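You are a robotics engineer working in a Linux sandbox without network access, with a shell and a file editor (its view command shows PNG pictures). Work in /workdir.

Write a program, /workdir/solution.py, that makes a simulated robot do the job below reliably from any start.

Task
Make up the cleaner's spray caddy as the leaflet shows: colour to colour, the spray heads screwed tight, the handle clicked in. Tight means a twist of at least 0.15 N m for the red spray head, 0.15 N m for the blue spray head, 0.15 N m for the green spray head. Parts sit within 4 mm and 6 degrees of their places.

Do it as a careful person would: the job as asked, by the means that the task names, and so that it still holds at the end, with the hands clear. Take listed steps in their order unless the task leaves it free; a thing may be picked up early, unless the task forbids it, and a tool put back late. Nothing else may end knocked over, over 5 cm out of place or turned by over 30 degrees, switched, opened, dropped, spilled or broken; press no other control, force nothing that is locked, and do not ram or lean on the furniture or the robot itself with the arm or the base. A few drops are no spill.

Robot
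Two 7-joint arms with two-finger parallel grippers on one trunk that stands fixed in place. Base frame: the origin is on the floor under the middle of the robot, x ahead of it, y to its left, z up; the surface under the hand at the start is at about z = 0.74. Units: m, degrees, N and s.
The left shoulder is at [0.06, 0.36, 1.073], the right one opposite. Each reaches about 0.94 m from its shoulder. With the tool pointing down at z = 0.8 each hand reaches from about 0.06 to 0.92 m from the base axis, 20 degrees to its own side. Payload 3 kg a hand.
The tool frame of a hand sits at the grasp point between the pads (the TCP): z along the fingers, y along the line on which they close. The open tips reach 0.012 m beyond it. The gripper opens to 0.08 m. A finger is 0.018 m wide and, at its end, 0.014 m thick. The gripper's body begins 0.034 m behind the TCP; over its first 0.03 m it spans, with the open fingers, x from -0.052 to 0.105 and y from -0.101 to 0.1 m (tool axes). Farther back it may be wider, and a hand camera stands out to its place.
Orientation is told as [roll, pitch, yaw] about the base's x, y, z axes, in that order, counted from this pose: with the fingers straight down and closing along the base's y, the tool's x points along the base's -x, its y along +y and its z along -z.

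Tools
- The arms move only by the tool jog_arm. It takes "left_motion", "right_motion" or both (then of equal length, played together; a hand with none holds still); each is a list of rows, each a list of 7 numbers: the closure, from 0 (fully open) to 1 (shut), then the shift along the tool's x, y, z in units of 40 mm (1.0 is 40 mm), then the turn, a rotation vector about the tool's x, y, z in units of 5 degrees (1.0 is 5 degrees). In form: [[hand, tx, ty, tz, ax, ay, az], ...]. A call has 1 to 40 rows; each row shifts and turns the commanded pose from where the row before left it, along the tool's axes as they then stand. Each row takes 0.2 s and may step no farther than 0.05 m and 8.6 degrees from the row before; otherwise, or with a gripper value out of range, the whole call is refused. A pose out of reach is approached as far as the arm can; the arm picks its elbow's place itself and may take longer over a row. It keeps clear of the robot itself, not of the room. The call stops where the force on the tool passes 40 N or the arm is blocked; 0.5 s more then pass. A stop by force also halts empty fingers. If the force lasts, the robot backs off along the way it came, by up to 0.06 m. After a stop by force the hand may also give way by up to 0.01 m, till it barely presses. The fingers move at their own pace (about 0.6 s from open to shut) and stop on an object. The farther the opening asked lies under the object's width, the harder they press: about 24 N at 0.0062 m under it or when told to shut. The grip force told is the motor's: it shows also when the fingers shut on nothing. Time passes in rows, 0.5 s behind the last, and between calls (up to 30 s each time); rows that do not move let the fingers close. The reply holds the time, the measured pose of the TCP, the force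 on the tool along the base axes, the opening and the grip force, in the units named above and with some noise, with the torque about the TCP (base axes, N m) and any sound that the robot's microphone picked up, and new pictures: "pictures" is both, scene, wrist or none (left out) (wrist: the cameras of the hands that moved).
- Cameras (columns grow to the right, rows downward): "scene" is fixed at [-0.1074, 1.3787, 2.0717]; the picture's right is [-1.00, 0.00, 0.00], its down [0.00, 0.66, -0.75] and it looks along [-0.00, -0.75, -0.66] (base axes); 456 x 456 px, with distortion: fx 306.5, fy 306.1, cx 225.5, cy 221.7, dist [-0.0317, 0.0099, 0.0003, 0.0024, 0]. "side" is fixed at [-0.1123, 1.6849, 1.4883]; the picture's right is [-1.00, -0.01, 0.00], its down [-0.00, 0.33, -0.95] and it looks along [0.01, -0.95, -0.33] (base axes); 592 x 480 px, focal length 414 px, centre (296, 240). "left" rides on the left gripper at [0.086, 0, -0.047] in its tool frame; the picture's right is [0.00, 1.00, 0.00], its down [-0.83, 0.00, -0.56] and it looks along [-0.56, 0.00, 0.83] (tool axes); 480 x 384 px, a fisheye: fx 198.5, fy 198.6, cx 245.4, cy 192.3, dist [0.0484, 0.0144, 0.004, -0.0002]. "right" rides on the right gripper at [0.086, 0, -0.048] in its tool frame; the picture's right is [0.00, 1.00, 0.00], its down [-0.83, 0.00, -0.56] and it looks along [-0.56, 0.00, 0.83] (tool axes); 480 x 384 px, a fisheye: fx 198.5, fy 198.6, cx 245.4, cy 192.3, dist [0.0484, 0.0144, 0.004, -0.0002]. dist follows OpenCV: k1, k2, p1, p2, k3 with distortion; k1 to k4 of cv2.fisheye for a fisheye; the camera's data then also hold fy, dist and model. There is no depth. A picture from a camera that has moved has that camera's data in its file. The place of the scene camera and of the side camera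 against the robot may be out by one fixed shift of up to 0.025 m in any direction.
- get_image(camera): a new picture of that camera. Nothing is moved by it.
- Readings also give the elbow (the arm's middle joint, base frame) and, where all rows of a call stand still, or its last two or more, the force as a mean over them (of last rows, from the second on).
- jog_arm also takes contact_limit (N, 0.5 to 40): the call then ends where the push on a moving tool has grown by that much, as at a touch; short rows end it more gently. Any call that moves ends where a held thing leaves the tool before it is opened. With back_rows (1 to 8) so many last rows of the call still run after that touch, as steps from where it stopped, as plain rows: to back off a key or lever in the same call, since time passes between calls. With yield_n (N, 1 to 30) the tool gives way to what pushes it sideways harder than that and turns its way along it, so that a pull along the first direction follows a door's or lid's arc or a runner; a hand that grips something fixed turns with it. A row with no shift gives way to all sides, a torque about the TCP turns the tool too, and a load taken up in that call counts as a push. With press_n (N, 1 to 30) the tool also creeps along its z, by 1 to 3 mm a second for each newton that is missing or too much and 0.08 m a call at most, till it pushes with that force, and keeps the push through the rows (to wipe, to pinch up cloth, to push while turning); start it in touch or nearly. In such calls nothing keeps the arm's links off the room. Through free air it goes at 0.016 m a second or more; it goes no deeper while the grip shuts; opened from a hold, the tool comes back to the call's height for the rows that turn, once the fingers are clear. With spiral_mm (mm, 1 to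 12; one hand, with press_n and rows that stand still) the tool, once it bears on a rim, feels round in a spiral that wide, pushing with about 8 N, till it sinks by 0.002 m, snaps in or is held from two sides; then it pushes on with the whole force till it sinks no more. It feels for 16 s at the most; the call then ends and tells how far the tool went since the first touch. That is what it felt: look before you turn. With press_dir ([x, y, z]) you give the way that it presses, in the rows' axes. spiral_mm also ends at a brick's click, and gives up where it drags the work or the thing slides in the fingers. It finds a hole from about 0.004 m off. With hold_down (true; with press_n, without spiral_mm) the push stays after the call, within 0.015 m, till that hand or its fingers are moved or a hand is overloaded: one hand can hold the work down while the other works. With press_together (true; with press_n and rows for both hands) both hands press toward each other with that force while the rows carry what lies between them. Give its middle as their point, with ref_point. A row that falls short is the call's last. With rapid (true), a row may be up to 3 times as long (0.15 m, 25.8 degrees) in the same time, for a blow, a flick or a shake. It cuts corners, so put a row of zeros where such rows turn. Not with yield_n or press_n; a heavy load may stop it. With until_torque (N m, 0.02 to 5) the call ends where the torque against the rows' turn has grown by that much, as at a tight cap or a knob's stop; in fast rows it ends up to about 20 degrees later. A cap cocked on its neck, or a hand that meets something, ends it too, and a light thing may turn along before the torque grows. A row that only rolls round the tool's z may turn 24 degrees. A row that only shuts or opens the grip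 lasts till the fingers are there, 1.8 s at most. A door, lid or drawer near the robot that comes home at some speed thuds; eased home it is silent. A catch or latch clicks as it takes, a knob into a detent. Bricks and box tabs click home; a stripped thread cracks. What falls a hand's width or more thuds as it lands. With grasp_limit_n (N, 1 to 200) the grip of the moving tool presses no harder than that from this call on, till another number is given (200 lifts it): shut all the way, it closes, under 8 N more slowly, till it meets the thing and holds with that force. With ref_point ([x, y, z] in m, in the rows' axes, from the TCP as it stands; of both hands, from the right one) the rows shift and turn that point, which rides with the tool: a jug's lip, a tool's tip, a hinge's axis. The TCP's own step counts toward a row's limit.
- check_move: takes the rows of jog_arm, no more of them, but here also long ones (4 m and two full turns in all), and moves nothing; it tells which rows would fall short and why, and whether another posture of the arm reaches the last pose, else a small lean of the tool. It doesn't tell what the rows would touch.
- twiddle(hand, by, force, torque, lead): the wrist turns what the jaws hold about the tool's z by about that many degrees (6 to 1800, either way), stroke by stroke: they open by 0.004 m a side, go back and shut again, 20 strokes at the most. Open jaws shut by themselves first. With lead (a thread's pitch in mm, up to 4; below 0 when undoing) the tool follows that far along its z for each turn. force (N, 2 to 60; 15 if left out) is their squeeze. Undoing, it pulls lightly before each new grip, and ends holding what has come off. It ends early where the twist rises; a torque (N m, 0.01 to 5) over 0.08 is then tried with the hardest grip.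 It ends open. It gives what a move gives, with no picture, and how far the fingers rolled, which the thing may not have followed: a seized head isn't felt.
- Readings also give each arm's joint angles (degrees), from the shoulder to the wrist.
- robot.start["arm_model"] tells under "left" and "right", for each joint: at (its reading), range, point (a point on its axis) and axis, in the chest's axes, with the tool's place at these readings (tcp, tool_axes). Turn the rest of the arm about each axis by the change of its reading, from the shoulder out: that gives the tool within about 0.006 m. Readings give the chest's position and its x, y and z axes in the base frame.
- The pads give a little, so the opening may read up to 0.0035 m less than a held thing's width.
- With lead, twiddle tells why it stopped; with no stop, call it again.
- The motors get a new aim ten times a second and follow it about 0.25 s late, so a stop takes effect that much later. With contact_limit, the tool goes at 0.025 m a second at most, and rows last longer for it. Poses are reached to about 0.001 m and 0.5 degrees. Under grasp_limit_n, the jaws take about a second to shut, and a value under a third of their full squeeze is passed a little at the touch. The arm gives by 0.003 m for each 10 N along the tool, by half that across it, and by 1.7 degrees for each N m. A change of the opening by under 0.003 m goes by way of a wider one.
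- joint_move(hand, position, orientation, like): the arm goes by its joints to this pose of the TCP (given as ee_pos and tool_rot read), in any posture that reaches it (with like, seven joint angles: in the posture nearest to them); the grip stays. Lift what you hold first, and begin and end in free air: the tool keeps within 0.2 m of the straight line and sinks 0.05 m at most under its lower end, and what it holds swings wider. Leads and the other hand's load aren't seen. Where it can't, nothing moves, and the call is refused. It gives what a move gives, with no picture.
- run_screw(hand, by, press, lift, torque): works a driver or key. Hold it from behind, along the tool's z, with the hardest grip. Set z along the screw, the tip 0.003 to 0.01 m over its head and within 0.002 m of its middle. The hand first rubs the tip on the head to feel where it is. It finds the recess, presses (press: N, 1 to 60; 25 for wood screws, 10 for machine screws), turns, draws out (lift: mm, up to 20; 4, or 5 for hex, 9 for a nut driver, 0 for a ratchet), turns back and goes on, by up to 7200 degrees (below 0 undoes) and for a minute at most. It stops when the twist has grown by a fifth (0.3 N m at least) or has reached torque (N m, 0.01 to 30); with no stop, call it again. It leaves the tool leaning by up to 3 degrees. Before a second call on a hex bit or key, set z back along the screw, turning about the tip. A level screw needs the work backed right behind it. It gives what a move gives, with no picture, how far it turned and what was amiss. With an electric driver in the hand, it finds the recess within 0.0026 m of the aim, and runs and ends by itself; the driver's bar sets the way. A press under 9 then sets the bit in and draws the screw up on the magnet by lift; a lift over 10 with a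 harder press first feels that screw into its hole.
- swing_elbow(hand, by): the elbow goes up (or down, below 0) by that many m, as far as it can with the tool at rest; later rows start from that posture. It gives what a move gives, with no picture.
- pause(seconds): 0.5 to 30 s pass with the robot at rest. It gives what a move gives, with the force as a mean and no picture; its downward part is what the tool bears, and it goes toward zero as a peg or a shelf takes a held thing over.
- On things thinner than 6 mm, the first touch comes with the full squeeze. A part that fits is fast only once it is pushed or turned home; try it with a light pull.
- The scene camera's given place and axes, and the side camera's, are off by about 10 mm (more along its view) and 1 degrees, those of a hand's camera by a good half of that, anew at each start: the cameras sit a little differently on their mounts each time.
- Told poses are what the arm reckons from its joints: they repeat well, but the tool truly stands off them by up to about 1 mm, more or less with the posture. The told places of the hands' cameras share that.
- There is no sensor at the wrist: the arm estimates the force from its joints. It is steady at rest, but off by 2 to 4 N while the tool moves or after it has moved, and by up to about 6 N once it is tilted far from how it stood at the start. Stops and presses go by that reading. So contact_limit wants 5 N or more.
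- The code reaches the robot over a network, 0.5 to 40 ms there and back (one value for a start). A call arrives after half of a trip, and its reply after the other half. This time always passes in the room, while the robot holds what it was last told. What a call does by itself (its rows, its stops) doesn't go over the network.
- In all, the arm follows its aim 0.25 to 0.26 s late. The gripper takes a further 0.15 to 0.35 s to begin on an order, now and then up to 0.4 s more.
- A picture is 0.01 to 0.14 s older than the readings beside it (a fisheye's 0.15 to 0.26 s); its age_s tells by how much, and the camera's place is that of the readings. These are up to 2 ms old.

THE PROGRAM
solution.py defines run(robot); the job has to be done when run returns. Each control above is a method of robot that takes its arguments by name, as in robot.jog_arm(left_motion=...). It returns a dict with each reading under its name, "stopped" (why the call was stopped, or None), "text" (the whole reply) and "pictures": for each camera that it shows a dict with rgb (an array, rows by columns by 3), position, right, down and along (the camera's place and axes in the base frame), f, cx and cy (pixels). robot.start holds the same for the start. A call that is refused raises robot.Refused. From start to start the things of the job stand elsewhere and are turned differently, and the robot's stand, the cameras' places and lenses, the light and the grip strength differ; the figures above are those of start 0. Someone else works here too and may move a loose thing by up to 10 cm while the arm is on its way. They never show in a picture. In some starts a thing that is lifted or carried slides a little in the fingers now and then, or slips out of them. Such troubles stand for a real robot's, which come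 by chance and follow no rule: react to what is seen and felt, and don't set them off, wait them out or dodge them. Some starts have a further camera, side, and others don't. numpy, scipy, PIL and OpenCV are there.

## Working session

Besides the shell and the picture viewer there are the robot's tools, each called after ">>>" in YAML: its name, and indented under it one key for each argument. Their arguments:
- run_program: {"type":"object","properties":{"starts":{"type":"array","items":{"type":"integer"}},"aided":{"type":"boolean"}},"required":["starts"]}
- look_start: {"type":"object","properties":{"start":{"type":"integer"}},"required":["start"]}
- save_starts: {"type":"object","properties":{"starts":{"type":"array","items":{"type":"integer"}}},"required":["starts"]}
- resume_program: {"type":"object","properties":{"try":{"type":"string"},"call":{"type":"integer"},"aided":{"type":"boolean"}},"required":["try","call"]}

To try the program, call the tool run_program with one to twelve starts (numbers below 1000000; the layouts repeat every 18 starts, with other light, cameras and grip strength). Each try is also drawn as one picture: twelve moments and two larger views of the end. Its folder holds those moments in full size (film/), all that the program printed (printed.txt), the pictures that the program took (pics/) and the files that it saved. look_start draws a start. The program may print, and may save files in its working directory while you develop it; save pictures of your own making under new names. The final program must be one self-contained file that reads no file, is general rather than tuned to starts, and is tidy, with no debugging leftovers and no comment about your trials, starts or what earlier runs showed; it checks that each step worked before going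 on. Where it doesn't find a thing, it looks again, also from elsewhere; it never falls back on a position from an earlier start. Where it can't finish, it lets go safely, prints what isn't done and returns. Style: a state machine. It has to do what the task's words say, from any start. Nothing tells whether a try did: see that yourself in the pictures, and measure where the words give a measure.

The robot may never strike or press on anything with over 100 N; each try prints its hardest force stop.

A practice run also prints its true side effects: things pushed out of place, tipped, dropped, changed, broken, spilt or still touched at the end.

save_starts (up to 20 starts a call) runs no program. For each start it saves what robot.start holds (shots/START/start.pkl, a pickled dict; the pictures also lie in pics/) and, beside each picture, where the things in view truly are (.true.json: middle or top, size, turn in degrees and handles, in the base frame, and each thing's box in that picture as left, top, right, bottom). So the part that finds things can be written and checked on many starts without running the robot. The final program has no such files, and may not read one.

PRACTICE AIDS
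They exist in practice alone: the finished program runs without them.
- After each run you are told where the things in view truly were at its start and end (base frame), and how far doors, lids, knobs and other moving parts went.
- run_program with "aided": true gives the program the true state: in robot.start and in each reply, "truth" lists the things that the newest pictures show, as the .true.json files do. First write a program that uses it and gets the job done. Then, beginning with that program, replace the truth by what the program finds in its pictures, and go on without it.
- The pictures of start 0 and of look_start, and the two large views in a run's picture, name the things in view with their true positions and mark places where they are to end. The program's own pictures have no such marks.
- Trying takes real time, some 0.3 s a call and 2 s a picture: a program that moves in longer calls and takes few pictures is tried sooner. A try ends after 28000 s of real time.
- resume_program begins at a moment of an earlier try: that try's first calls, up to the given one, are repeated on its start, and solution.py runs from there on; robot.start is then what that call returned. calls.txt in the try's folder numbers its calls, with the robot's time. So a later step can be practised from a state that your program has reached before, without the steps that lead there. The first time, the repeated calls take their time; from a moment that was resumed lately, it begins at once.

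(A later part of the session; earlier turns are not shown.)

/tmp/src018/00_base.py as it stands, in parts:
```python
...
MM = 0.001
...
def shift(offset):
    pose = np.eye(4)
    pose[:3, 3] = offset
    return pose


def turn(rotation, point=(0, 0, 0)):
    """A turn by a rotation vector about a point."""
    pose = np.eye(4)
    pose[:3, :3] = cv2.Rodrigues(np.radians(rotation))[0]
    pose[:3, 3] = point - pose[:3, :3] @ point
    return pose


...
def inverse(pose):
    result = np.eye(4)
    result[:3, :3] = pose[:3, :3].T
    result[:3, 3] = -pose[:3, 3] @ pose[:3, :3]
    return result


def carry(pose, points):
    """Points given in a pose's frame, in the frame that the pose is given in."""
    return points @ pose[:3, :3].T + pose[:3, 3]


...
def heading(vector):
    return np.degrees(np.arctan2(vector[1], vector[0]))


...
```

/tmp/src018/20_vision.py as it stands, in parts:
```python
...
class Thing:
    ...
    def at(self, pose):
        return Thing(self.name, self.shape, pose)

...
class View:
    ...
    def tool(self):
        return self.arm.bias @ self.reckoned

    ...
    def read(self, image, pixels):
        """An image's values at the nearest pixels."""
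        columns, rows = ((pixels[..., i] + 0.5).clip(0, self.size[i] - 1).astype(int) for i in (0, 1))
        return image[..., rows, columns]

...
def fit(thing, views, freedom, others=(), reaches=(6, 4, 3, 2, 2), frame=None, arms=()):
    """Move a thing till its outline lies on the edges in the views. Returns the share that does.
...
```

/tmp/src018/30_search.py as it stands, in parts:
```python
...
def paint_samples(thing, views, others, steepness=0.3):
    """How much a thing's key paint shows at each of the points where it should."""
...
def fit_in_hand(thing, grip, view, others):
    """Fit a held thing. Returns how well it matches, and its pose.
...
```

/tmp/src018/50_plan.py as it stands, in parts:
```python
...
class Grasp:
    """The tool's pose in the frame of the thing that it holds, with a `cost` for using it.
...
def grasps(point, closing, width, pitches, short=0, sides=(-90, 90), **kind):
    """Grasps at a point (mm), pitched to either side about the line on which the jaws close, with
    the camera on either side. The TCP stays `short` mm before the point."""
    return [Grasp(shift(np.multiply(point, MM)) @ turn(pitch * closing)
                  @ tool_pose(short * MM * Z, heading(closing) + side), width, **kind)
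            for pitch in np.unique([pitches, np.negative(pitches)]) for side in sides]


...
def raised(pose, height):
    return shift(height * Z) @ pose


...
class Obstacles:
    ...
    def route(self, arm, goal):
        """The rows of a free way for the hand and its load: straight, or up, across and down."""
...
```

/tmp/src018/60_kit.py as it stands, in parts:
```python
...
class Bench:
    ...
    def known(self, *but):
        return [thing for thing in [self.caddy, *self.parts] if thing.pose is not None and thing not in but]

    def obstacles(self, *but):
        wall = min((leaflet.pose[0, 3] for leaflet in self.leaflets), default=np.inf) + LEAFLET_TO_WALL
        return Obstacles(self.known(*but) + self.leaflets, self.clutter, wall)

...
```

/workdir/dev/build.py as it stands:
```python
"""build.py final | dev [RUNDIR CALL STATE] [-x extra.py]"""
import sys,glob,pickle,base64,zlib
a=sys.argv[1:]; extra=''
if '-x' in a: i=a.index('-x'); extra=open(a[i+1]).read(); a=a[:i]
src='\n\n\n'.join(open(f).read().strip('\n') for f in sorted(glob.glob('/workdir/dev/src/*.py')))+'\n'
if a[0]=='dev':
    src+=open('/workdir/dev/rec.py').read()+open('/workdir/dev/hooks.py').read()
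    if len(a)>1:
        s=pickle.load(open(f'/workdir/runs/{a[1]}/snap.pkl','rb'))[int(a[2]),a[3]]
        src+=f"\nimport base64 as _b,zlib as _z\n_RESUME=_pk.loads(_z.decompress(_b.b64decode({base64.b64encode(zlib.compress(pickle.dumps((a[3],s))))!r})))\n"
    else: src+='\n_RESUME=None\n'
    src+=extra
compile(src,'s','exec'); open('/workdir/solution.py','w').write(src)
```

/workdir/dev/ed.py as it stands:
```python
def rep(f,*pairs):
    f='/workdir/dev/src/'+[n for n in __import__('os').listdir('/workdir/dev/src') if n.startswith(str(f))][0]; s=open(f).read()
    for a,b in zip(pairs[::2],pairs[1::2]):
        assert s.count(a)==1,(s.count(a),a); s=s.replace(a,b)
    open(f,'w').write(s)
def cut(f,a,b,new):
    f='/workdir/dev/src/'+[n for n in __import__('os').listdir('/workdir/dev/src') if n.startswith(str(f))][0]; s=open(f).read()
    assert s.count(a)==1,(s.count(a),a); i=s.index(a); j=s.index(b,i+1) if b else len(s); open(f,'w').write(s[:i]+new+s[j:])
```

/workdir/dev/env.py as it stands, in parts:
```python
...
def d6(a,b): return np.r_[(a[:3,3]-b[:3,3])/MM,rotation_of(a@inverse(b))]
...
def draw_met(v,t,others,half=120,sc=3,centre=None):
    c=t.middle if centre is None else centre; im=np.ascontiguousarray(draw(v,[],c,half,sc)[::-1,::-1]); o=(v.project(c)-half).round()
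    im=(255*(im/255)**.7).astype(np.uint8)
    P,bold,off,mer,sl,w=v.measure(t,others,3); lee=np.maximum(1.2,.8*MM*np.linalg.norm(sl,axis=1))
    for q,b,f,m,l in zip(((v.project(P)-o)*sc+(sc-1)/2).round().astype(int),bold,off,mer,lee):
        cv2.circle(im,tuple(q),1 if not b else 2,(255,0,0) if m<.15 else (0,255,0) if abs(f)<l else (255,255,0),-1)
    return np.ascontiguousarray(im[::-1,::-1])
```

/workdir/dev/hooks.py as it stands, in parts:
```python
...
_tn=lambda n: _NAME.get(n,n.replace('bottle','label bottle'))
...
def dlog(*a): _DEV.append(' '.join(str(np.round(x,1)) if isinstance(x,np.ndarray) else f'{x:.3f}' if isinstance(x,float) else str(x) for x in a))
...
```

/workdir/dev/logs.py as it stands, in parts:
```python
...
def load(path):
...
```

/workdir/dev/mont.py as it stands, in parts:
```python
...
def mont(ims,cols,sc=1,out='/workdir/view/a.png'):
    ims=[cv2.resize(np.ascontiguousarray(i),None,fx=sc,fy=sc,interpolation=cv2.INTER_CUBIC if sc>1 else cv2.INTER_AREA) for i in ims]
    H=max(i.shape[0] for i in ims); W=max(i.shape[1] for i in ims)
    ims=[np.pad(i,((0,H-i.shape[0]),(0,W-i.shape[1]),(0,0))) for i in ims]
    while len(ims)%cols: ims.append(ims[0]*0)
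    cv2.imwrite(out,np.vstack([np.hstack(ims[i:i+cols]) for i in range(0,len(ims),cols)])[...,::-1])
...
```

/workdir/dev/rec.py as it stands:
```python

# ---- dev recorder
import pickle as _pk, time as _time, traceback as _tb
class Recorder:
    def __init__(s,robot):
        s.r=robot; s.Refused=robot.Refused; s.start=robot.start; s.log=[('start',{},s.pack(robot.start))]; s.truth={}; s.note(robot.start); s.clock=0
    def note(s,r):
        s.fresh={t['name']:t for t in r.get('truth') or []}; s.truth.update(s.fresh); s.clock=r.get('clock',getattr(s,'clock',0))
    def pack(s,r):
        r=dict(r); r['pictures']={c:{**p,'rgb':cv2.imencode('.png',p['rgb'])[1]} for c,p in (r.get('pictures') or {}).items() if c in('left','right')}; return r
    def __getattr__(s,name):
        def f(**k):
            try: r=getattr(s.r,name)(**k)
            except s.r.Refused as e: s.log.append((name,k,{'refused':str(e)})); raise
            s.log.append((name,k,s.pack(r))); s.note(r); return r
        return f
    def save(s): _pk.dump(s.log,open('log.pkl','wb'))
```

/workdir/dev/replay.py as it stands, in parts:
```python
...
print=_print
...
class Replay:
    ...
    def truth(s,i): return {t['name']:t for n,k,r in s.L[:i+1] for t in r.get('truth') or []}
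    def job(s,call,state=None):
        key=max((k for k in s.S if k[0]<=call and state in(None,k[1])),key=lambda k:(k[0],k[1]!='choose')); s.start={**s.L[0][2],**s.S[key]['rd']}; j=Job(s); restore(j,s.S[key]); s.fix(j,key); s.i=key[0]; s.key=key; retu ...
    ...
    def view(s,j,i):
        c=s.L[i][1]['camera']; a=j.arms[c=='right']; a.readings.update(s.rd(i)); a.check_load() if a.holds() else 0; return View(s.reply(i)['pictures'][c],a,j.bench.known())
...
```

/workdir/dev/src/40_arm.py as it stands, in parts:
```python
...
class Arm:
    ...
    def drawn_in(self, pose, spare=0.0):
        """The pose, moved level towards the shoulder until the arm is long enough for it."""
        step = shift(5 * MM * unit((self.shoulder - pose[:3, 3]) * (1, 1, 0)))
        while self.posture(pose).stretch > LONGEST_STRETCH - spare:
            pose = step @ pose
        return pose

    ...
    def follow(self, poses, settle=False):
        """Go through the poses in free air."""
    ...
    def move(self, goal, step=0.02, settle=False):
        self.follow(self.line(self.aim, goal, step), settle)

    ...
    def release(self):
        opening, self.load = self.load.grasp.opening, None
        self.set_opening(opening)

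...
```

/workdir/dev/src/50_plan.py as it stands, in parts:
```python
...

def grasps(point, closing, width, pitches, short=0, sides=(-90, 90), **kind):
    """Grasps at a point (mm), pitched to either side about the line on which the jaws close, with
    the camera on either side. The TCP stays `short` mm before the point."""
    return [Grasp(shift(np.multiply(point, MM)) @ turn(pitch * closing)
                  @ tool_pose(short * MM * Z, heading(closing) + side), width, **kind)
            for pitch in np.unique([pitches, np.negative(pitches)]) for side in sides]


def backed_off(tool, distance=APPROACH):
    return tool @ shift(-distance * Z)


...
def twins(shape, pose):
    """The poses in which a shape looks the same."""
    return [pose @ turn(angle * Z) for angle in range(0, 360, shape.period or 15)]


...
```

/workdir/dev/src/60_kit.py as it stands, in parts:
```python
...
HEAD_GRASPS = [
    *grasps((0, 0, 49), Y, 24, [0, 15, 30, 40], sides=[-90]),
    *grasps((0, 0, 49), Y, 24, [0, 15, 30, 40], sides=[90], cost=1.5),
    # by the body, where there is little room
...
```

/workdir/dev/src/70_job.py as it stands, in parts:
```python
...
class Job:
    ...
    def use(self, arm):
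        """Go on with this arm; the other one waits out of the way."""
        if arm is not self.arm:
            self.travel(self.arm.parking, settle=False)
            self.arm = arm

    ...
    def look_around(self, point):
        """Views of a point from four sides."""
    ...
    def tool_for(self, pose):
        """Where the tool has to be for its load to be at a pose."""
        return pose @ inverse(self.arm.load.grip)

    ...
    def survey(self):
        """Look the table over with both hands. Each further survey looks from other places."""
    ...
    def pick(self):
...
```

```bash
cd /workdir/dev; export OMP_NUM_THREADS=1 OPENBLAS_NUM_THREADS=1; cat g1.py | head -14; cat > g10.py <<'E'
from replay import *
ims=[]
for a in sys.argv[1:]:
    run,i=a.split(':'); i=int(i); R=Replay(run); j=R.job(i-1); v=R.view(j,i); t=j.part; O=j.bench.known(t); g=j.arm.load.grip
    s,P=fit_in_hand(t,g,v,O); u=t.at(v.tool@g); s0=fit(u,[v],[1,.3,1,.6,.5,.8],O,(7,5,3,2,2),v.tool); sm=paint_samples(u,[v],O,.52)
    print(a,'best',round(s,2),d6(inverse(v.tool)@P,g),'plain',round(s0,2),len(sm),np.mean(sm),d6(inverse(v.tool)@u.pose,g))
    c=carry(v.tool,np.array([.02,0,.01])); ims+=[draw_met(v,w,O,150,1.6,c) for w in(u,t.at(P))]
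mont(ims,2)
E
python3 g10.py 018_start25:515 018_start32:365
```

```text
"""in-hand fit: scores of the hypotheses against the truth"""
from replay import *
def cases(runs,only=''):
    for run in runs:
        R=Replay(run); seen=set()
        for (c,st) in sorted(R.S):
            if st!='put_in': continue
            j=R.job(c,st)
            if j.part.name in seen or not any(o in j.part.name for o in only.split(',')): continue
            seen.add(j.part.name); ids=[]
            for i in range(c+1,c+12):
                if i>=len(R.L) or 'contact_limit' in R.L[i][1]: break
                if R.L[i][0]=='get_image': ids.append(i)
            for i in ids[:2]: yield run,i,j,R.view(j,i),R.truth(i).get(tn(j.part.name))
018_start25:515 best 0.59 [23.56  0.74  3.4  -0.28 15.39  0.23] plain 0.62 41 0.8248043147529044 [ 0.04  0.39  0.01 -0.1   0.01  0.48]
018_start32:365 best 0.79 [-2.53 -0.06  2.51 -0.01 -0.01  0.03] plain 0.8 71 0.9692762992016866 [-0.07  0.03  0.13  0.04  0.01 -0.08]
```

View /workdir/view/a.png

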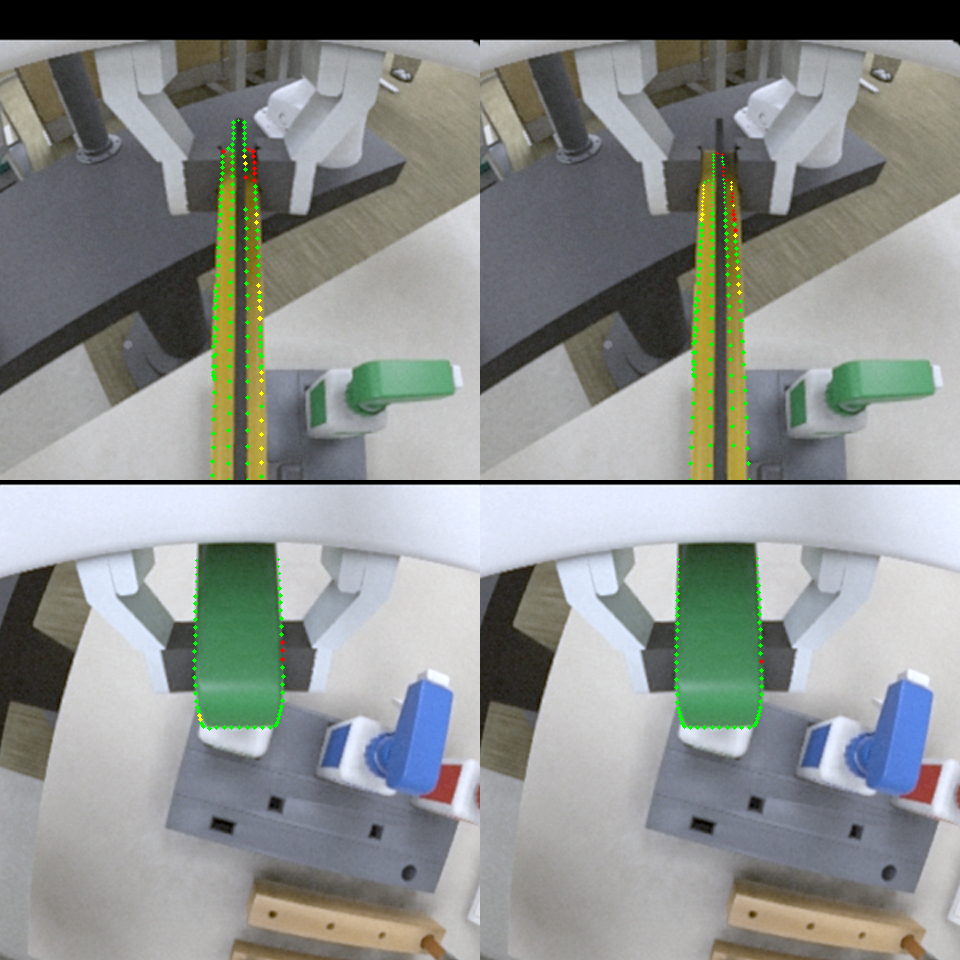

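```bash
cd /workdir/dev; export OMP_NUM_THREADS=1 OPENBLAS_NUM_THREADS=1; cat sl.py; (python3 sl.py 016; python3 sl.py 017) | cut -c1-100; cat rec.py; grep -h "no longer where" ../runs/01[678]*/printed.txt | sort | uniq -c
```

```text
"""true shifts of the load in the fingers, against the grip reckoned at the pick"""
from replay import *
import os
for d in sorted(glob.glob(f'/workdir/runs/{sys.argv[1]}*')):
    run=os.path.basename(d); R=Replay(run); keys=sorted(R.S); prev=None
    for (c,st) in keys:
        was,prev=prev,st if st!='choose' else prev
        if st not in('put_in','set_aside') or was!='pick': continue
        s=R.S[c,st]; side=('left','right')[s['arm']]; name,g,grip,_=s['arms'][s['arm']]['load']; sh=SH[tn(name)]; ref=carry(grip,sh.middle); rt=0
        for i in range(c,min(c+90,len(R.L))):
            n,k,r=R.L[i]
            if side+'_motion' in k and n=='jog_arm' and k[side+'_motion'][0][0]<1: break
            if n!='get_image': continue
            rd=R.rd(i); tool=FakeArm(side).set(rd).pose; T=[t for t in r.get('truth',[]) if t['name']==tn(name)]
            if rd[side+'_gripper_width']<.5*g['width']: break
            if not T: continue
            now=carry(inverse(tool),np.array(T[0]['centre'])); P=tool@grip; dt=T[0]['tilt']-angle_between(P[:3,2],Z)
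            if np.linalg.norm(now-ref)>2.2*MM or 2.5<abs(dt-rt)<45: print(run[9:],i,name,f'lean {angle_between(tool[:3,2],-Z):.0f}',np.round((now-ref)/MM,1),f'tilt {dt-rt:.0f}'); ref=now; rt=dt
0 433 green spray head lean 30 [ 2.  -0.6  0.9] tilt -0
0 524 squeegee lean 15 [-3.5 -0.5  0.4] tilt -0
0 612 brush lean 6 [ 1.9 -1.1 -0.7] tilt 3
0 614 brush lean 2 [1.3 0.6 0.4] tilt -3
11 423 squeegee lean 15 [-3.1  1.5 -0.1] tilt -0
2 164 red refill lean 0 [1.2 0.1 4. ] tilt -0
2 182 blue refill lean 0 [ 1.3 -1.1  4.5] tilt 1
2 221 red spray head lean 35 [-6.1 -0.6  4.5] tilt 1
2 314 blue spray head lean 48 [ 2.2 -1.   2.1] tilt 7
5 109 red refill lean 0 [-1.5 -0.9  1.5] tilt 1
1 193 green refill lean 3 [-1.  -0.1  0.1] tilt -3
14 171 green refill lean 0 [-1.7 -0.5  2.7] tilt 1
15 167 blue refill lean 0 [-1.5  0.   5.9] tilt -0
3 571 squeegee lean 27 [-2.3  1.6  0.4] tilt 1
3 591 squeegee lean 35 [-2.  -0.5 -0.9] tilt 3
3 596 squeegee lean 36 [-6.9  0.2 -6. ] tilt 7
4 394 handle lean 0 [-2.3  0.3  0.8] tilt -0
4 422 squeegee lean 15 [-1.5 -0.   1.9] tilt 0
6 295 blue spray head lean 0 [14.7  0.1 21.4] tilt 29
6 679 brush lean 15 [ 2.5 -0.5 11.6] tilt 1
8 152 blue refill lean 1 [ 2.4  0.5 -0.5] tilt -1

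# ---- dev recorder
import pickle as _pk, time as _time, traceback as _tb
class Recorder:
    def __init__(s,robot):
        s.r=robot; s.Refused=robot.Refused; s.start=robot.start; s.log=[('start',{},s.pack(robot.start))]; s.truth={}; s.note(robot.start); s.clock=0
    def note(s,r):
        s.fresh={t['name']:t for t in r.get('truth') or []}; s.truth.update(s.fresh); s.clock=r.get('clock',getattr(s,'clock',0))
    def pack(s,r):
        r=dict(r); r['pictures']={c:{**p,'rgb':cv2.imencode('.png',p['rgb'])[1]} for c,p in (r.get('pictures') or {}).items() if c in('left','right')}; return r
    def __getattr__(s,name):
        def f(**k):
            try: r=getattr(s.r,name)(**k)
            except s.r.Refused as e: s.log.append((name,k,{'refused':str(e)})); raise
            s.log.append((name,k,s.pack(r))); s.note(r); return r
        return f
    def save(s): _pk.dump(s.log,open('log.pkl','wb'))
      4 FETCH_CADDY: the caddy is no longer where it was
      8 PICK: the blue bottle is no longer where it was
      1 PICK: the blue spray head is no longer where it was
      1 PICK: the red bottle is no longer where it was
      5 PICK: the red spray head is no longer where it was
      5 PUT_IN: the caddy is no longer where it was
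```

```bash
cd /workdir/dev; export OMP_NUM_THREADS=1 OPENBLAS_NUM_THREADS=1
python3 - <<'E'
from ed import *
cut(50,'def grasps(point','def backed_off','''def grasps(point, closing, width, pitches, short=0, sides=(1, -1), up=Z, **kind):
    """Grasps at a point (mm) from the side `up`, pitched either way about the line on which the
    jaws close, with the camera on either side. The TCP stays `short` mm before the point."""
    found = []
    for pitch, side in itertools.product(np.unique([pitches, np.negative(pitches)]), sides):
        tool = shift(short * MM * up)
        tool[:3, :3] = np.c_[np.cross(up, side * closing), side * closing, -up]
        found.append(Grasp(shift(np.multiply(point, MM)) @ turn(pitch * closing) @ tool, width, **kind))
    return found


def lying_grasps(points, closing, width, height, pitches=(0, 20, 45), ups=(Y, -Y), cost=1.0, **kind):
    """Grasps for a thing that lies with the points `height` mm over the table, which the
    fingertips just clear."""
    found = []
    for point, pitch, up in itertools.product(points, pitches, ups):
        short = max(12 + (3.3 + 9 * np.sin(np.radians(pitch)) - height) / np.cos(np.radians(pitch)), height - 20)
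        found += grasps(point, closing, width, [pitch], short, up=up, cost=cost, **kind)
    return found


''')
rep(50,'''    """The poses in which a shape looks the same."""
''','''    """The poses in which a shape looks the same. A round one first has its x turned level."""
    if not shape.period and pose[2, 2] < 0.9:
        pose = pose @ turn((heading(pose[2, :2]) - 90) * Z)
''')
rep(60,'sides=[-90])','sides=[1])','sides=[90],','sides=[-1],')
E
cat > x1.py <<'E'

def _MAIN(job,R):
    b=job.bench; job.survey(); rng=np.random.default_rng(int(abs(R.start['left_ee_pos'][0]+b.caddy.pose[0,3])*1e6)); P=b.parts; drops=[]
    for k in [rng.integers(3),6+rng.integers(3),11,10,9,3+rng.integers(3)]:
        job.part=part=P[k]
        try:
            st=job.pick(); arm=job.arm; way=b.obstacles(part).route(arm,arm.drawn_in(job.tool_for(raised(job.plan.end,.1 if k<9 else .19))))
            n=int(rng.uniform(0,1)**2*len(way))
            if n: arm.follow(way[:n])
            arm.release()
        except Trouble as e: dlog('x',e); job.arm.load=None
        drops.append((k,part.middle)); part.pose=None
        try: job.arm.move(job.arm.drawn_in(raised(job.arm.aim,max(.01,.98-job.arm.aim[2,3]))))
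        except Trouble as e: dlog('x',e)
    job.part=None
    try: job.survey()
    except Trouble as e: dlog('x',e)
    marks={}
    for k,p in drops:
        c=np.array(R.truth[_tn(P[k].name)]['centre'])
        try: job.use(job.arms[int(c[1]<0)]); a=len(R.log); job.look_around(c); marks[k]=(a,len(R.log),p)
        except Trouble as e: dlog('x',e)
    _pk.dump(marks,open('marks.pkl','wb'))
E
python3 build.py dev -x x1.py
```

```text
(no output)
```

>>> run_program:
  starts: [19,22,24,26,27,35,39]
  aided: true

```text
start 19: the program ran to its end; ended at 112 s after 56 calls; force stops 0; side effects: none; picture: runs/019_start19/film.png
truly, at the start (base frame, m): spray caddy middle [0.536, 0.05, 0.761], turned 47.0 degrees; red label bottle middle [0.658, 0.281, 0.806], turned 75.0 degrees; red refill middle [0.722, -0.175, 0.803], turned -90.0 degrees; blue label bottle middle [0.769, 0.206, 0.806], turned -170.0 degrees; blue refill middle [0.592, -0.175, 0.803], turned -90.0 degrees; green label bottle middle [0.523, 0.368, 0.806], turned 27.0 degrees; green refill middle [0.658, -0.175, 0.803], turned -90.0 degrees; keyboard brush middle [0.787, -0.175, 0.81], turned -90.0 degrees; small yellow squeegee middle [0.8, -0.26, 0.801], turned 0.0 degrees; red spray head middle [0.674, 0.423, 0.769], turned 70.0 degrees; blue spray head middle [0.797, 0.437, 0.769], turned -91.0 degrees; green spray head middle [0.791, 0.088, 0.769], turned -8.0 degrees; black carrying handle middle [0.645, -0.26, 0.817], turned 0.0 degrees; thumb nut middle [0.625, 0.49, 0.748], turned 90.0 degrees; thumb nut middle [0.685, 0.49, 0.748], turned 90.0 degrees; white charger middle [0.64, 0.57, 0.775], turned 0.0 degrees
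truly, at the end (base frame, m): spray caddy middle [0.536, 0.05, 0.761], turned 47.0 degrees; red label bottle middle [0.658, 0.281, 0.806], turned 75.0 degrees; red refill middle [0.722, -0.175, 0.803], turned -90.0 degrees; blue label bottle middle [0.769, 0.206, 0.806], turned -170.0 degrees; blue refill middle [0.592, -0.175, 0.803], turned -90.0 degrees; green label bottle middle [0.524, 0.37, 0.806], turned 28.0 degrees; green refill middle [0.658, -0.175, 0.803], turned -90.0 degrees; keyboard brush middle [0.787, -0.175, 0.81], turned -90.0 degrees; small yellow squeegee middle [0.8, -0.26, 0.801], turned 0.0 degrees; red spray head middle [0.674, 0.423, 0.769], turned 70.0 degrees; blue spray head middle [0.797, 0.437, 0.769], turned -91.0 degrees; green spray head middle [0.791, 0.088, 0.769], turned -8.0 degrees; black carrying handle middle [0.645, -0.26, 0.817], turned 0.0 degrees; thumb nut middle [0.625, 0.49, 0.748], turned 90.0 degrees; white charger middle [0.64, 0.57, 0.775], turned 0.0 degrees; thumb nut middle [0.685, 0.49, 0.748], turned 90.0 degrees
 bench.place_of(part), self.arms, bench.obstacles(part))
                                 ~~~~~~~~~~~~~~^^^^^^
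  File "solution.py", line 1459, in place_of
    place[:2, 3] = np.mean([carry(base.pose, base.shape.height * Z) for base in part.onto], axis=0)[:2]
                            ~~~~~^^^^^^^^^^^^^^^^^^^^^^^^^^^^^^^^^^
  File "solution.py", line 73, in carry
    return points @ pose[:3, :3].T + pose[:3, 3]
                    ~~~~^^^^^^^^
TypeError: 'NoneType' object is not subscriptable

start 22: the program ran to its end; ended at 112 s after 56 calls; force stops 0; side effects: none; picture: runs/019_start22/film.png
truly, at the start (base frame, m): spray caddy middle [0.591, -0.014, 0.761], turned -89.0 degrees; red label bottle middle [0.48, 0.186, 0.806], turned 174.0 degrees; red refill middle [0.672, -0.225, 0.803], turned -90.0 degrees; blue label bottle middle [0.461, 0.087, 0.806], turned -22.0 degrees; blue refill middle [0.542, -0.225, 0.803], turned -90.0 degrees; green label bottle middle [0.642, 0.208, 0.806], turned -128.0 degrees; green refill middle [0.608, -0.225, 0.803], turned -90.0 degrees; keyboard brush middle [0.737, -0.225, 0.81], turned -90.0 degrees; small yellow squeegee middle [0.75, -0.31, 0.801], turned 0.0 degrees; red spray head middle [0.725, 0.061, 0.769], turned 180.0 degrees; blue spray head middle [0.84, 0.31, 0.769], turned 94.0 degrees; green spray head middle [0.733, 0.146, 0.769], turned 88.0 degrees; black carrying handle middle [0.595, -0.31, 0.817], turned 0.0 degrees; leaflet middle [0.915, -0.014, 0.873], turned -88.0 degrees; yellow network insert middle [0.695, 0.44, 0.755], turned -90.0 degrees; thumb nut middle [0.635, 0.44, 0.748], turned 90.0 degrees
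truly, at the end (base frame, m): spray caddy middle [0.591, -0.014, 0.761], turned -89.0 degrees; red label bottle middle [0.48, 0.186, 0.806], turned 174.0 degrees; red refill middle [0.672, -0.225, 0.803], turned -90.0 degrees; blue label bottle middle [0.461, 0.087, 0.806], turned -22.0 degrees; blue refill middle [0.542, -0.225, 0.803], turned -90.0 degrees; green label bottle middle [0.642, 0.208, 0.806], turned -128.0 degrees; green refill middle [0.608, -0.225, 0.803], turned -90.0 degrees; keyboard brush middle [0.737, -0.225, 0.81], turned -90.0 degrees; small yellow squeegee middle [0.75, -0.31, 0.801], turned 0.0 degrees; red spray head middle [0.725, 0.061, 0.769], turned 180.0 degrees; blue spray head middle [0.84, 0.31, 0.769], turned 94.0 degrees; green spray head middle [0.733, 0.146, 0.769], turned 88.0 degrees; black carrying handle middle [0.595, -0.31, 0.817], turned 0.0 degrees; thumb nut middle [0.575, 0.44, 0.748], turned 90.0 degrees; thumb nut middle [0.635, 0.44, 0.748], turned 90.0 degrees; yellow network insert middle [0.695, 0.44, 0.755], turned -90.0 degrees
 bench.place_of(part), self.arms, bench.obstacles(part))
                                 ~~~~~~~~~~~~~~^^^^^^
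  File "solution.py", line 1459, in place_of
    place[:2, 3] = np.mean([carry(base.pose, base.shape.height * Z) for base in part.onto], axis=0)[:2]
                            ~~~~~^^^^^^^^^^^^^^^^^^^^^^^^^^^^^^^^^^
  File "solution.py", line 73, in carry
    return points @ pose[:3, :3].T + pose[:3, 3]
                    ~~~~^^^^^^^^
TypeError: 'NoneType' object is not subscriptable

start 24: the program ran to its end; ended at 426 s after 228 calls; force stops 0; side effects: none; picture: runs/019_start24/film.png
truly, at the start (base frame, m): spray caddy middle [0.72, -0.029, 0.761], turned -85.0 degrees; red label bottle middle [0.554, 0.0, 0.806], turned 24.0 degrees; red refill middle [0.772, -0.225, 0.803], turned -90.0 degrees; blue label bottle middle [0.843, 0.234, 0.806], turned 36.0 degrees; blue refill middle [0.642, -0.225, 0.803], turned -90.0 degrees; green label bottle middle [0.641, 0.206, 0.806], turned -135.0 degrees; green refill middle [0.708, -0.225, 0.803], turned -90.0 degrees; keyboard brush middle [0.837, -0.225, 0.81], turned -90.0 degrees; small yellow squeegee middle [0.85, -0.31, 0.801], turned 0.0 degrees; red spray head middle [0.71, 0.392, 0.755], turned 93.0 degrees; blue spray head middle [0.47, 0.262, 0.769], turned -16.0 degrees; green spray head middle [0.749, 0.202, 0.769], turned -47.0 degrees; black carrying handle middle [0.695, -0.31, 0.817], turned 0.0 degrees; thumb nut middle [0.676, 0.441, 0.748], turned 92.0 degrees; white charger middle [0.69, 0.52, 0.775], turned 0.0 degrees; thumb nut middle [0.735, 0.44, 0.748], turned 90.0 degrees
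truly, at the end (base frame, m): spray caddy middle [0.72, -0.029, 0.761], turned -85.0 degrees; red label bottle middle [0.554, 0.0, 0.806], turned 24.0 degrees; red refill middle [0.625, -0.161, 0.769], turned -57.0 degrees; blue label bottle middle [0.844, 0.234, 0.806], turned 37.0 degrees; blue refill middle [0.642, -0.225, 0.803], turned -90.0 degrees; green label bottle middle [0.641, 0.206, 0.806], turned -135.0 degrees; green refill middle [0.708, -0.225, 0.803], turned -90.0 degrees; keyboard brush middle [0.825, -0.173, 0.805], turned -87.0 degrees; small yellow squeegee middle [0.85, -0.31, 0.801], turned 1.0 degrees; red spray head middle [0.71, 0.392, 0.755], turned 93.0 degrees; blue spray head middle [0.47, 0.262, 0.769], turned -16.0 degrees; green spray head middle [0.749, 0.202, 0.769], turned -47.0 degrees; black carrying handle middle [0.695, -0.31, 0.817], turned 0.0 degrees; leaflet middle [1.02, -0.016, 0.873], turned -89.0 degrees

start 26: the program ran to its end; ended at 196 s after 116 calls; force stops 0; side effects: none; picture: runs/019_start26/film.png
truly, at the start (base frame, m): spray caddy middle [0.7, -0.083, 0.761], turned -92.0 degrees; red label bottle middle [0.848, -0.1, 0.806], turned -98.0 degrees; red refill middle [0.772, -0.325, 0.803], turned -90.0 degrees; blue label bottle middle [0.84, -0.189, 0.806], turned 26.0 degrees; blue refill middle [0.642, -0.325, 0.803], turned -90.0 degrees; green label bottle middle [0.765, 0.136, 0.806], turned -165.0 degrees; green refill middle [0.708, -0.325, 0.803], turned -90.0 degrees; keyboard brush middle [0.838, -0.325, 0.81], turned -90.0 degrees; small yellow squeegee middle [0.85, -0.41, 0.801], turned 0.0 degrees; red spray head middle [0.555, 0.057, 0.769], turned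 133.0 degrees; blue spray head middle [0.86, 0.112, 0.769], turned 160.0 degrees; green spray head middle [0.574, 0.145, 0.769], turned 93.0 degrees; black carrying handle middle [0.695, -0.41, 0.817], turned 0.0 degrees; thumb nut middle [0.675, 0.34, 0.748], turned 90.0 degrees
truly, at the end (base frame, m): spray caddy middle [0.7, -0.083, 0.761], turned -92.0 degrees; red label bottle middle [0.848, -0.1, 0.806], turned -98.0 degrees; red refill middle [0.772, -0.325, 0.803], turned -90.0 degrees; blue label bottle middle [0.749, -0.135, 0.848], turned 13.0 degrees; blue refill middle [0.642, -0.325, 0.803], turned -90.0 degrees; green label bottle middle [0.765, 0.136, 0.806], turned -165.0 degrees; green refill middle [0.708, -0.325, 0.803], turned -90.0 degrees; keyboard brush middle [0.79, -0.108, 0.805], turned -80.0 degrees; small yellow squeegee middle [0.84, -0.364, 0.789], turned 11.0 degrees; red spray head middle [0.534, 0.063, 0.769], turned -148.0 degrees; blue spray head middle [0.86, 0.112, 0.769], turned 160.0 degrees; green spray head middle [0.588, 0.094, 0.755], turned 9.0 degrees; black carrying handle middle [0.695, -0.41, 0.817], turned 0.0 degrees
 bench.place_of(part), self.arms, bench.obstacles(part))
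                                 ~~~~~~~~~~~~~~^^^^^^
  File "solution.py", line 1459, in place_of
    place[:2, 3] = np.mean([carry(base.pose, base.shape.height * Z) for base in part.onto], axis=0)[:2]
                            ~~~~~^^^^^^^^^^^^^^^^^^^^^^^^^^^^^^^^^^
  File "solution.py", line 73, in carry
    return points @ pose[:3, :3].T + pose[:3, 3]
                    ~~~~^^^^^^^^
TypeError: 'NoneType' object is not subscriptable

start 27: the program ran to its end; ended at 451 s after 232 calls; force stops 0; side effects: none; picture: runs/019_start27/film.png
truly, at the start (base frame, m): spray caddy middle [0.481, -0.148, 0.761], turned -175.0 degrees; red label bottle middle [0.511, 0.075, 0.806], turned 40.0 degrees; red refill middle [0.723, -0.275, 0.803], turned -90.0 degrees; blue label bottle middle [0.665, 0.121, 0.806], turned 130.0 degrees; blue refill middle [0.593, -0.275, 0.803], turned -90.0 degrees; green label bottle middle [0.695, -0.031, 0.806], turned -73.0 degrees; green refill middle [0.658, -0.275, 0.803], turned -90.0 degrees; keyboard brush middle [0.788, -0.275, 0.81], turned -90.0 degrees; small yellow squeegee middle [0.8, -0.36, 0.801], turned 0.0 degrees; red spray head middle [0.652, 0.243, 0.777], turned -54.0 degrees; blue spray head middle [0.482, 0.202, 0.769], turned 118.0 degrees; green spray head middle [0.744, 0.238, 0.777], turned 24.0 degrees; black carrying handle middle [0.645, -0.36, 0.817], turned 0.0 degrees; thumb nut middle [0.625, 0.39, 0.748], turned 90.0 degrees; thumb nut middle [0.685, 0.39, 0.748], turned 90.0 degrees; leaflet middle [0.957, -0.052, 0.873], turned -95.0 degrees
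truly, at the end (base frame, m): spray caddy middle [0.481, -0.148, 0.761], turned -175.0 degrees; red label bottle middle [0.511, 0.075, 0.806], turned 40.0 degrees; red refill middle [0.51, 0.075, 0.831], turned -146.0 degrees; blue label bottle middle [0.665, 0.12, 0.806], turned 131.0 degrees; blue refill middle [0.594, -0.275, 0.803], turned -107.0 degrees; green label bottle middle [0.695, -0.031, 0.806], turned -73.0 degrees; green refill middle [0.658, -0.274, 0.803], turned -87.0 degrees; keyboard brush middle [0.787, -0.275, 0.81], turned -90.0 degrees; small yellow squeegee middle [0.583, -0.311, 0.746], turned 84.0 degrees; red spray head middle [0.652, 0.243, 0.777], turned -54.0 degrees; blue spray head middle [0.482, 0.202, 0.769], turned 118.0 degrees; green spray head middle [0.75, 0.245, 0.777], turned 3.0 degrees; black carrying handle middle [0.63, -0.251, 0.797], turned -31.0 degrees; thumb nut middle [0.625, 0.39, 0.748], turned 90.0 degrees

start 35: the program ran to its end; ended at 210 s after 118 calls; force stops 0; side effects: none; picture: runs/019_start35/film.png
truly, at the start (base frame, m): spray caddy middle [0.653, -0.031, 0.761], turned -83.0 degrees; red label bottle middle [0.49, 0.072, 0.806], turned 144.0 degrees; red refill middle [0.723, -0.225, 0.803], turned -90.0 degrees; blue label bottle middle [0.781, 0.222, 0.806], turned -97.0 degrees; blue refill middle [0.593, -0.225, 0.803], turned -90.0 degrees; green label bottle middle [0.544, 0.209, 0.806], turned -12.0 degrees; green refill middle [0.658, -0.225, 0.803], turned -90.0 degrees; keyboard brush middle [0.788, -0.225, 0.81], turned -90.0 degrees; small yellow squeegee middle [0.8, -0.31, 0.801], turned 0.0 degrees; red spray head middle [0.699, 0.382,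 0.769], turned 66.0 degrees; blue spray head middle [0.648, 0.197, 0.769], turned -126.0 degrees; green spray head middle [0.787, -0.018, 0.769], turned 175.0 degrees; black carrying handle middle [0.645, -0.31, 0.817], turned 0.0 degrees; thumb nut middle [0.625, 0.44, 0.748], turned 90.0 degrees; white charger middle [0.64, 0.52, 0.775], turned 0.0 degrees; thumb nut middle [0.685, 0.44, 0.748], turned 90.0 degrees
truly, at the end (base frame, m): spray caddy middle [0.653, -0.031, 0.761], turned -83.0 degrees; red label bottle middle [0.49, 0.072, 0.806], turned 144.0 degrees; red refill middle [0.723, -0.225, 0.803], turned -90.0 degrees; blue label bottle middle [0.501, -0.081, 0.766], turned -174.0 degrees; blue refill middle [0.593, -0.225, 0.803], turned -90.0 degrees; green label bottle middle [0.544, 0.209, 0.806], turned -12.0 degrees; green refill middle [0.658, -0.225, 0.803], turned -90.0 degrees; keyboard brush middle [0.756, -0.122, 0.805], turned -86.0 degrees; small yellow squeegee middle [0.8, -0.31, 0.801], turned 0.0 degrees; red spray head middle [0.699, 0.382, 0.769], turned 66.0 degrees; blue spray head middle [0.648, 0.197, 0.769], turned -126.0 degrees; green spray head middle [0.786, -0.018, 0.769], turned 176.0 degrees; black carrying handle middle [0.673, -0.134, 0.854], turned 56.0 degrees; leaflet middle [0.943, -0.048, 0.873], turned -86.0 degrees; white charger middle [0.64, 0.52, 0.775], turned 0.0 degrees; thumb nut middle [0.625, 0.44, 0.748], turned 90.0 degrees
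 bench.place_of(part), self.arms, bench.obstacles(part))
                                 ~~~~~~~~~~~~~~^^^^^^
  File "solution.py", line 1459, in place_of
    place[:2, 3] = np.mean([carry(base.pose, base.shape.height * Z) for base in part.onto], axis=0)[:2]
                            ~~~~~^^^^^^^^^^^^^^^^^^^^^^^^^^^^^^^^^^
  File "solution.py", line 73, in carry
    return points @ pose[:3, :3].T + pose[:3, 3]
                    ~~~~^^^^^^^^
TypeError: 'NoneType' object is not subscriptable

start 39: the program ran to its end; ended at 107 s after 56 calls; force stops 0; side effects: none; picture: runs/019_start39/film.png
truly, at the start (base frame, m): spray caddy middle [0.684, -0.02, 0.761], turned -91.0 degrees; red label bottle middle [0.603, 0.207, 0.806], turned -165.0 degrees; red refill middle [0.723, -0.225, 0.803], turned -90.0 degrees; blue label bottle middle [0.814, 0.025, 0.806], turned 102.0 degrees; blue refill middle [0.593, -0.225, 0.803], turned -90.0 degrees; green label bottle middle [0.482, 0.062, 0.806], turned -19.0 degrees; green refill middle [0.658, -0.225, 0.803], turned -90.0 degrees; keyboard brush middle [0.788, -0.225, 0.81], turned -90.0 degrees; small yellow squeegee middle [0.8, -0.31, 0.801], turned 0.0 degrees; red spray head middle [0.501, 0.33, 0.769], turned 163.0 degrees; blue spray head middle [0.513, 0.225, 0.769], turned 7.0 degrees; green spray head middle [0.723, 0.203, 0.769], turned 81.0 degrees; black carrying handle middle [0.645, -0.31, 0.817], turned 0.0 degrees; thumb nut middle [0.625, 0.44, 0.748], turned 90.0 degrees; thumb nut middle [0.685, 0.44, 0.748], turned 90.0 degrees; white charger middle [0.64, 0.52, 0.775], turned 0.0 degrees
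truly, at the end (base frame, m): spray caddy middle [0.684, -0.02, 0.761], turned -91.0 degrees; red label bottle middle [0.603, 0.207, 0.806], turned -165.0 degrees; red refill middle [0.723, -0.225, 0.803], turned -90.0 degrees; blue label bottle middle [0.814, 0.025, 0.806], turned 102.0 degrees; blue refill middle [0.593, -0.225, 0.803], turned -90.0 degrees; green label bottle middle [0.497, 0.044, 0.806], turned -25.0 degrees; green refill middle [0.658, -0.225, 0.803], turned -90.0 degrees; keyboard brush middle [0.788, -0.225, 0.81], turned -90.0 degrees; small yellow squeegee middle [0.8, -0.31, 0.801], turned 0.0 degrees; red spray head middle [0.501, 0.33, 0.769], turned 163.0 degrees; blue spray head middle [0.513, 0.225, 0.769], turned 7.0 degrees; green spray head middle [0.723, 0.203, 0.769], turned 81.0 degrees; black carrying handle middle [0.645, -0.31, 0.817], turned 0.0 degrees; white charger middle [0.64, 0.52, 0.775], turned 0.0 degrees; thumb nut middle [0.625, 0.44, 0.748], turned 90.0 degrees
 bench.place_of(part), self.arms, bench.obstacles(part))
                                 ~~~~~~~~~~~~~~^^^^^^
  File "solution.py", line 1459, in place_of
    place[:2, 3] = np.mean([carry(base.pose, base.shape.height * Z) for base in part.onto], axis=0)[:2]
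                            ~~~~~^^^^^^^^^^^^^^^^^^^^^^^^^^^^^^^^^^
  File "solution.py", line 73, in carry
    return points @ pose[:3, :3].T + pose[:3, 3]
                    ~~~~^^^^^^^^
TypeError: 'NoneType' object is not subscriptable
```

```bash
cd /workdir/dev; python3 - <<'E'
s=open('x1.py').read()
s=s.replace("drops=[]\n","drops=[]; b.place_of=lambda p: b.caddy.pose@p.site\n").replace("n=int(rng.uniform(0,1)**2*len(way))","n=2+int(rng.uniform(0,1)**2*len(way)*.7)").replace(".1 if k<9 else .19",".12 if k<9 else .19").replace("[rng.integers(3),6+rng.integers(3),11,10,9,3+rng.integers(3)]","[*rng.permutation(3)[:2],*(6+rng.permutation(3)[:2]),11,10,9,*(3+rng.permutation(3)[:2])]")
open('x1.py','w').write(s)
E
python3 build.py dev -x x1.py; rm -rf ../runs/019_start{19,22,26,35,39}
```

```text
(no output)
```

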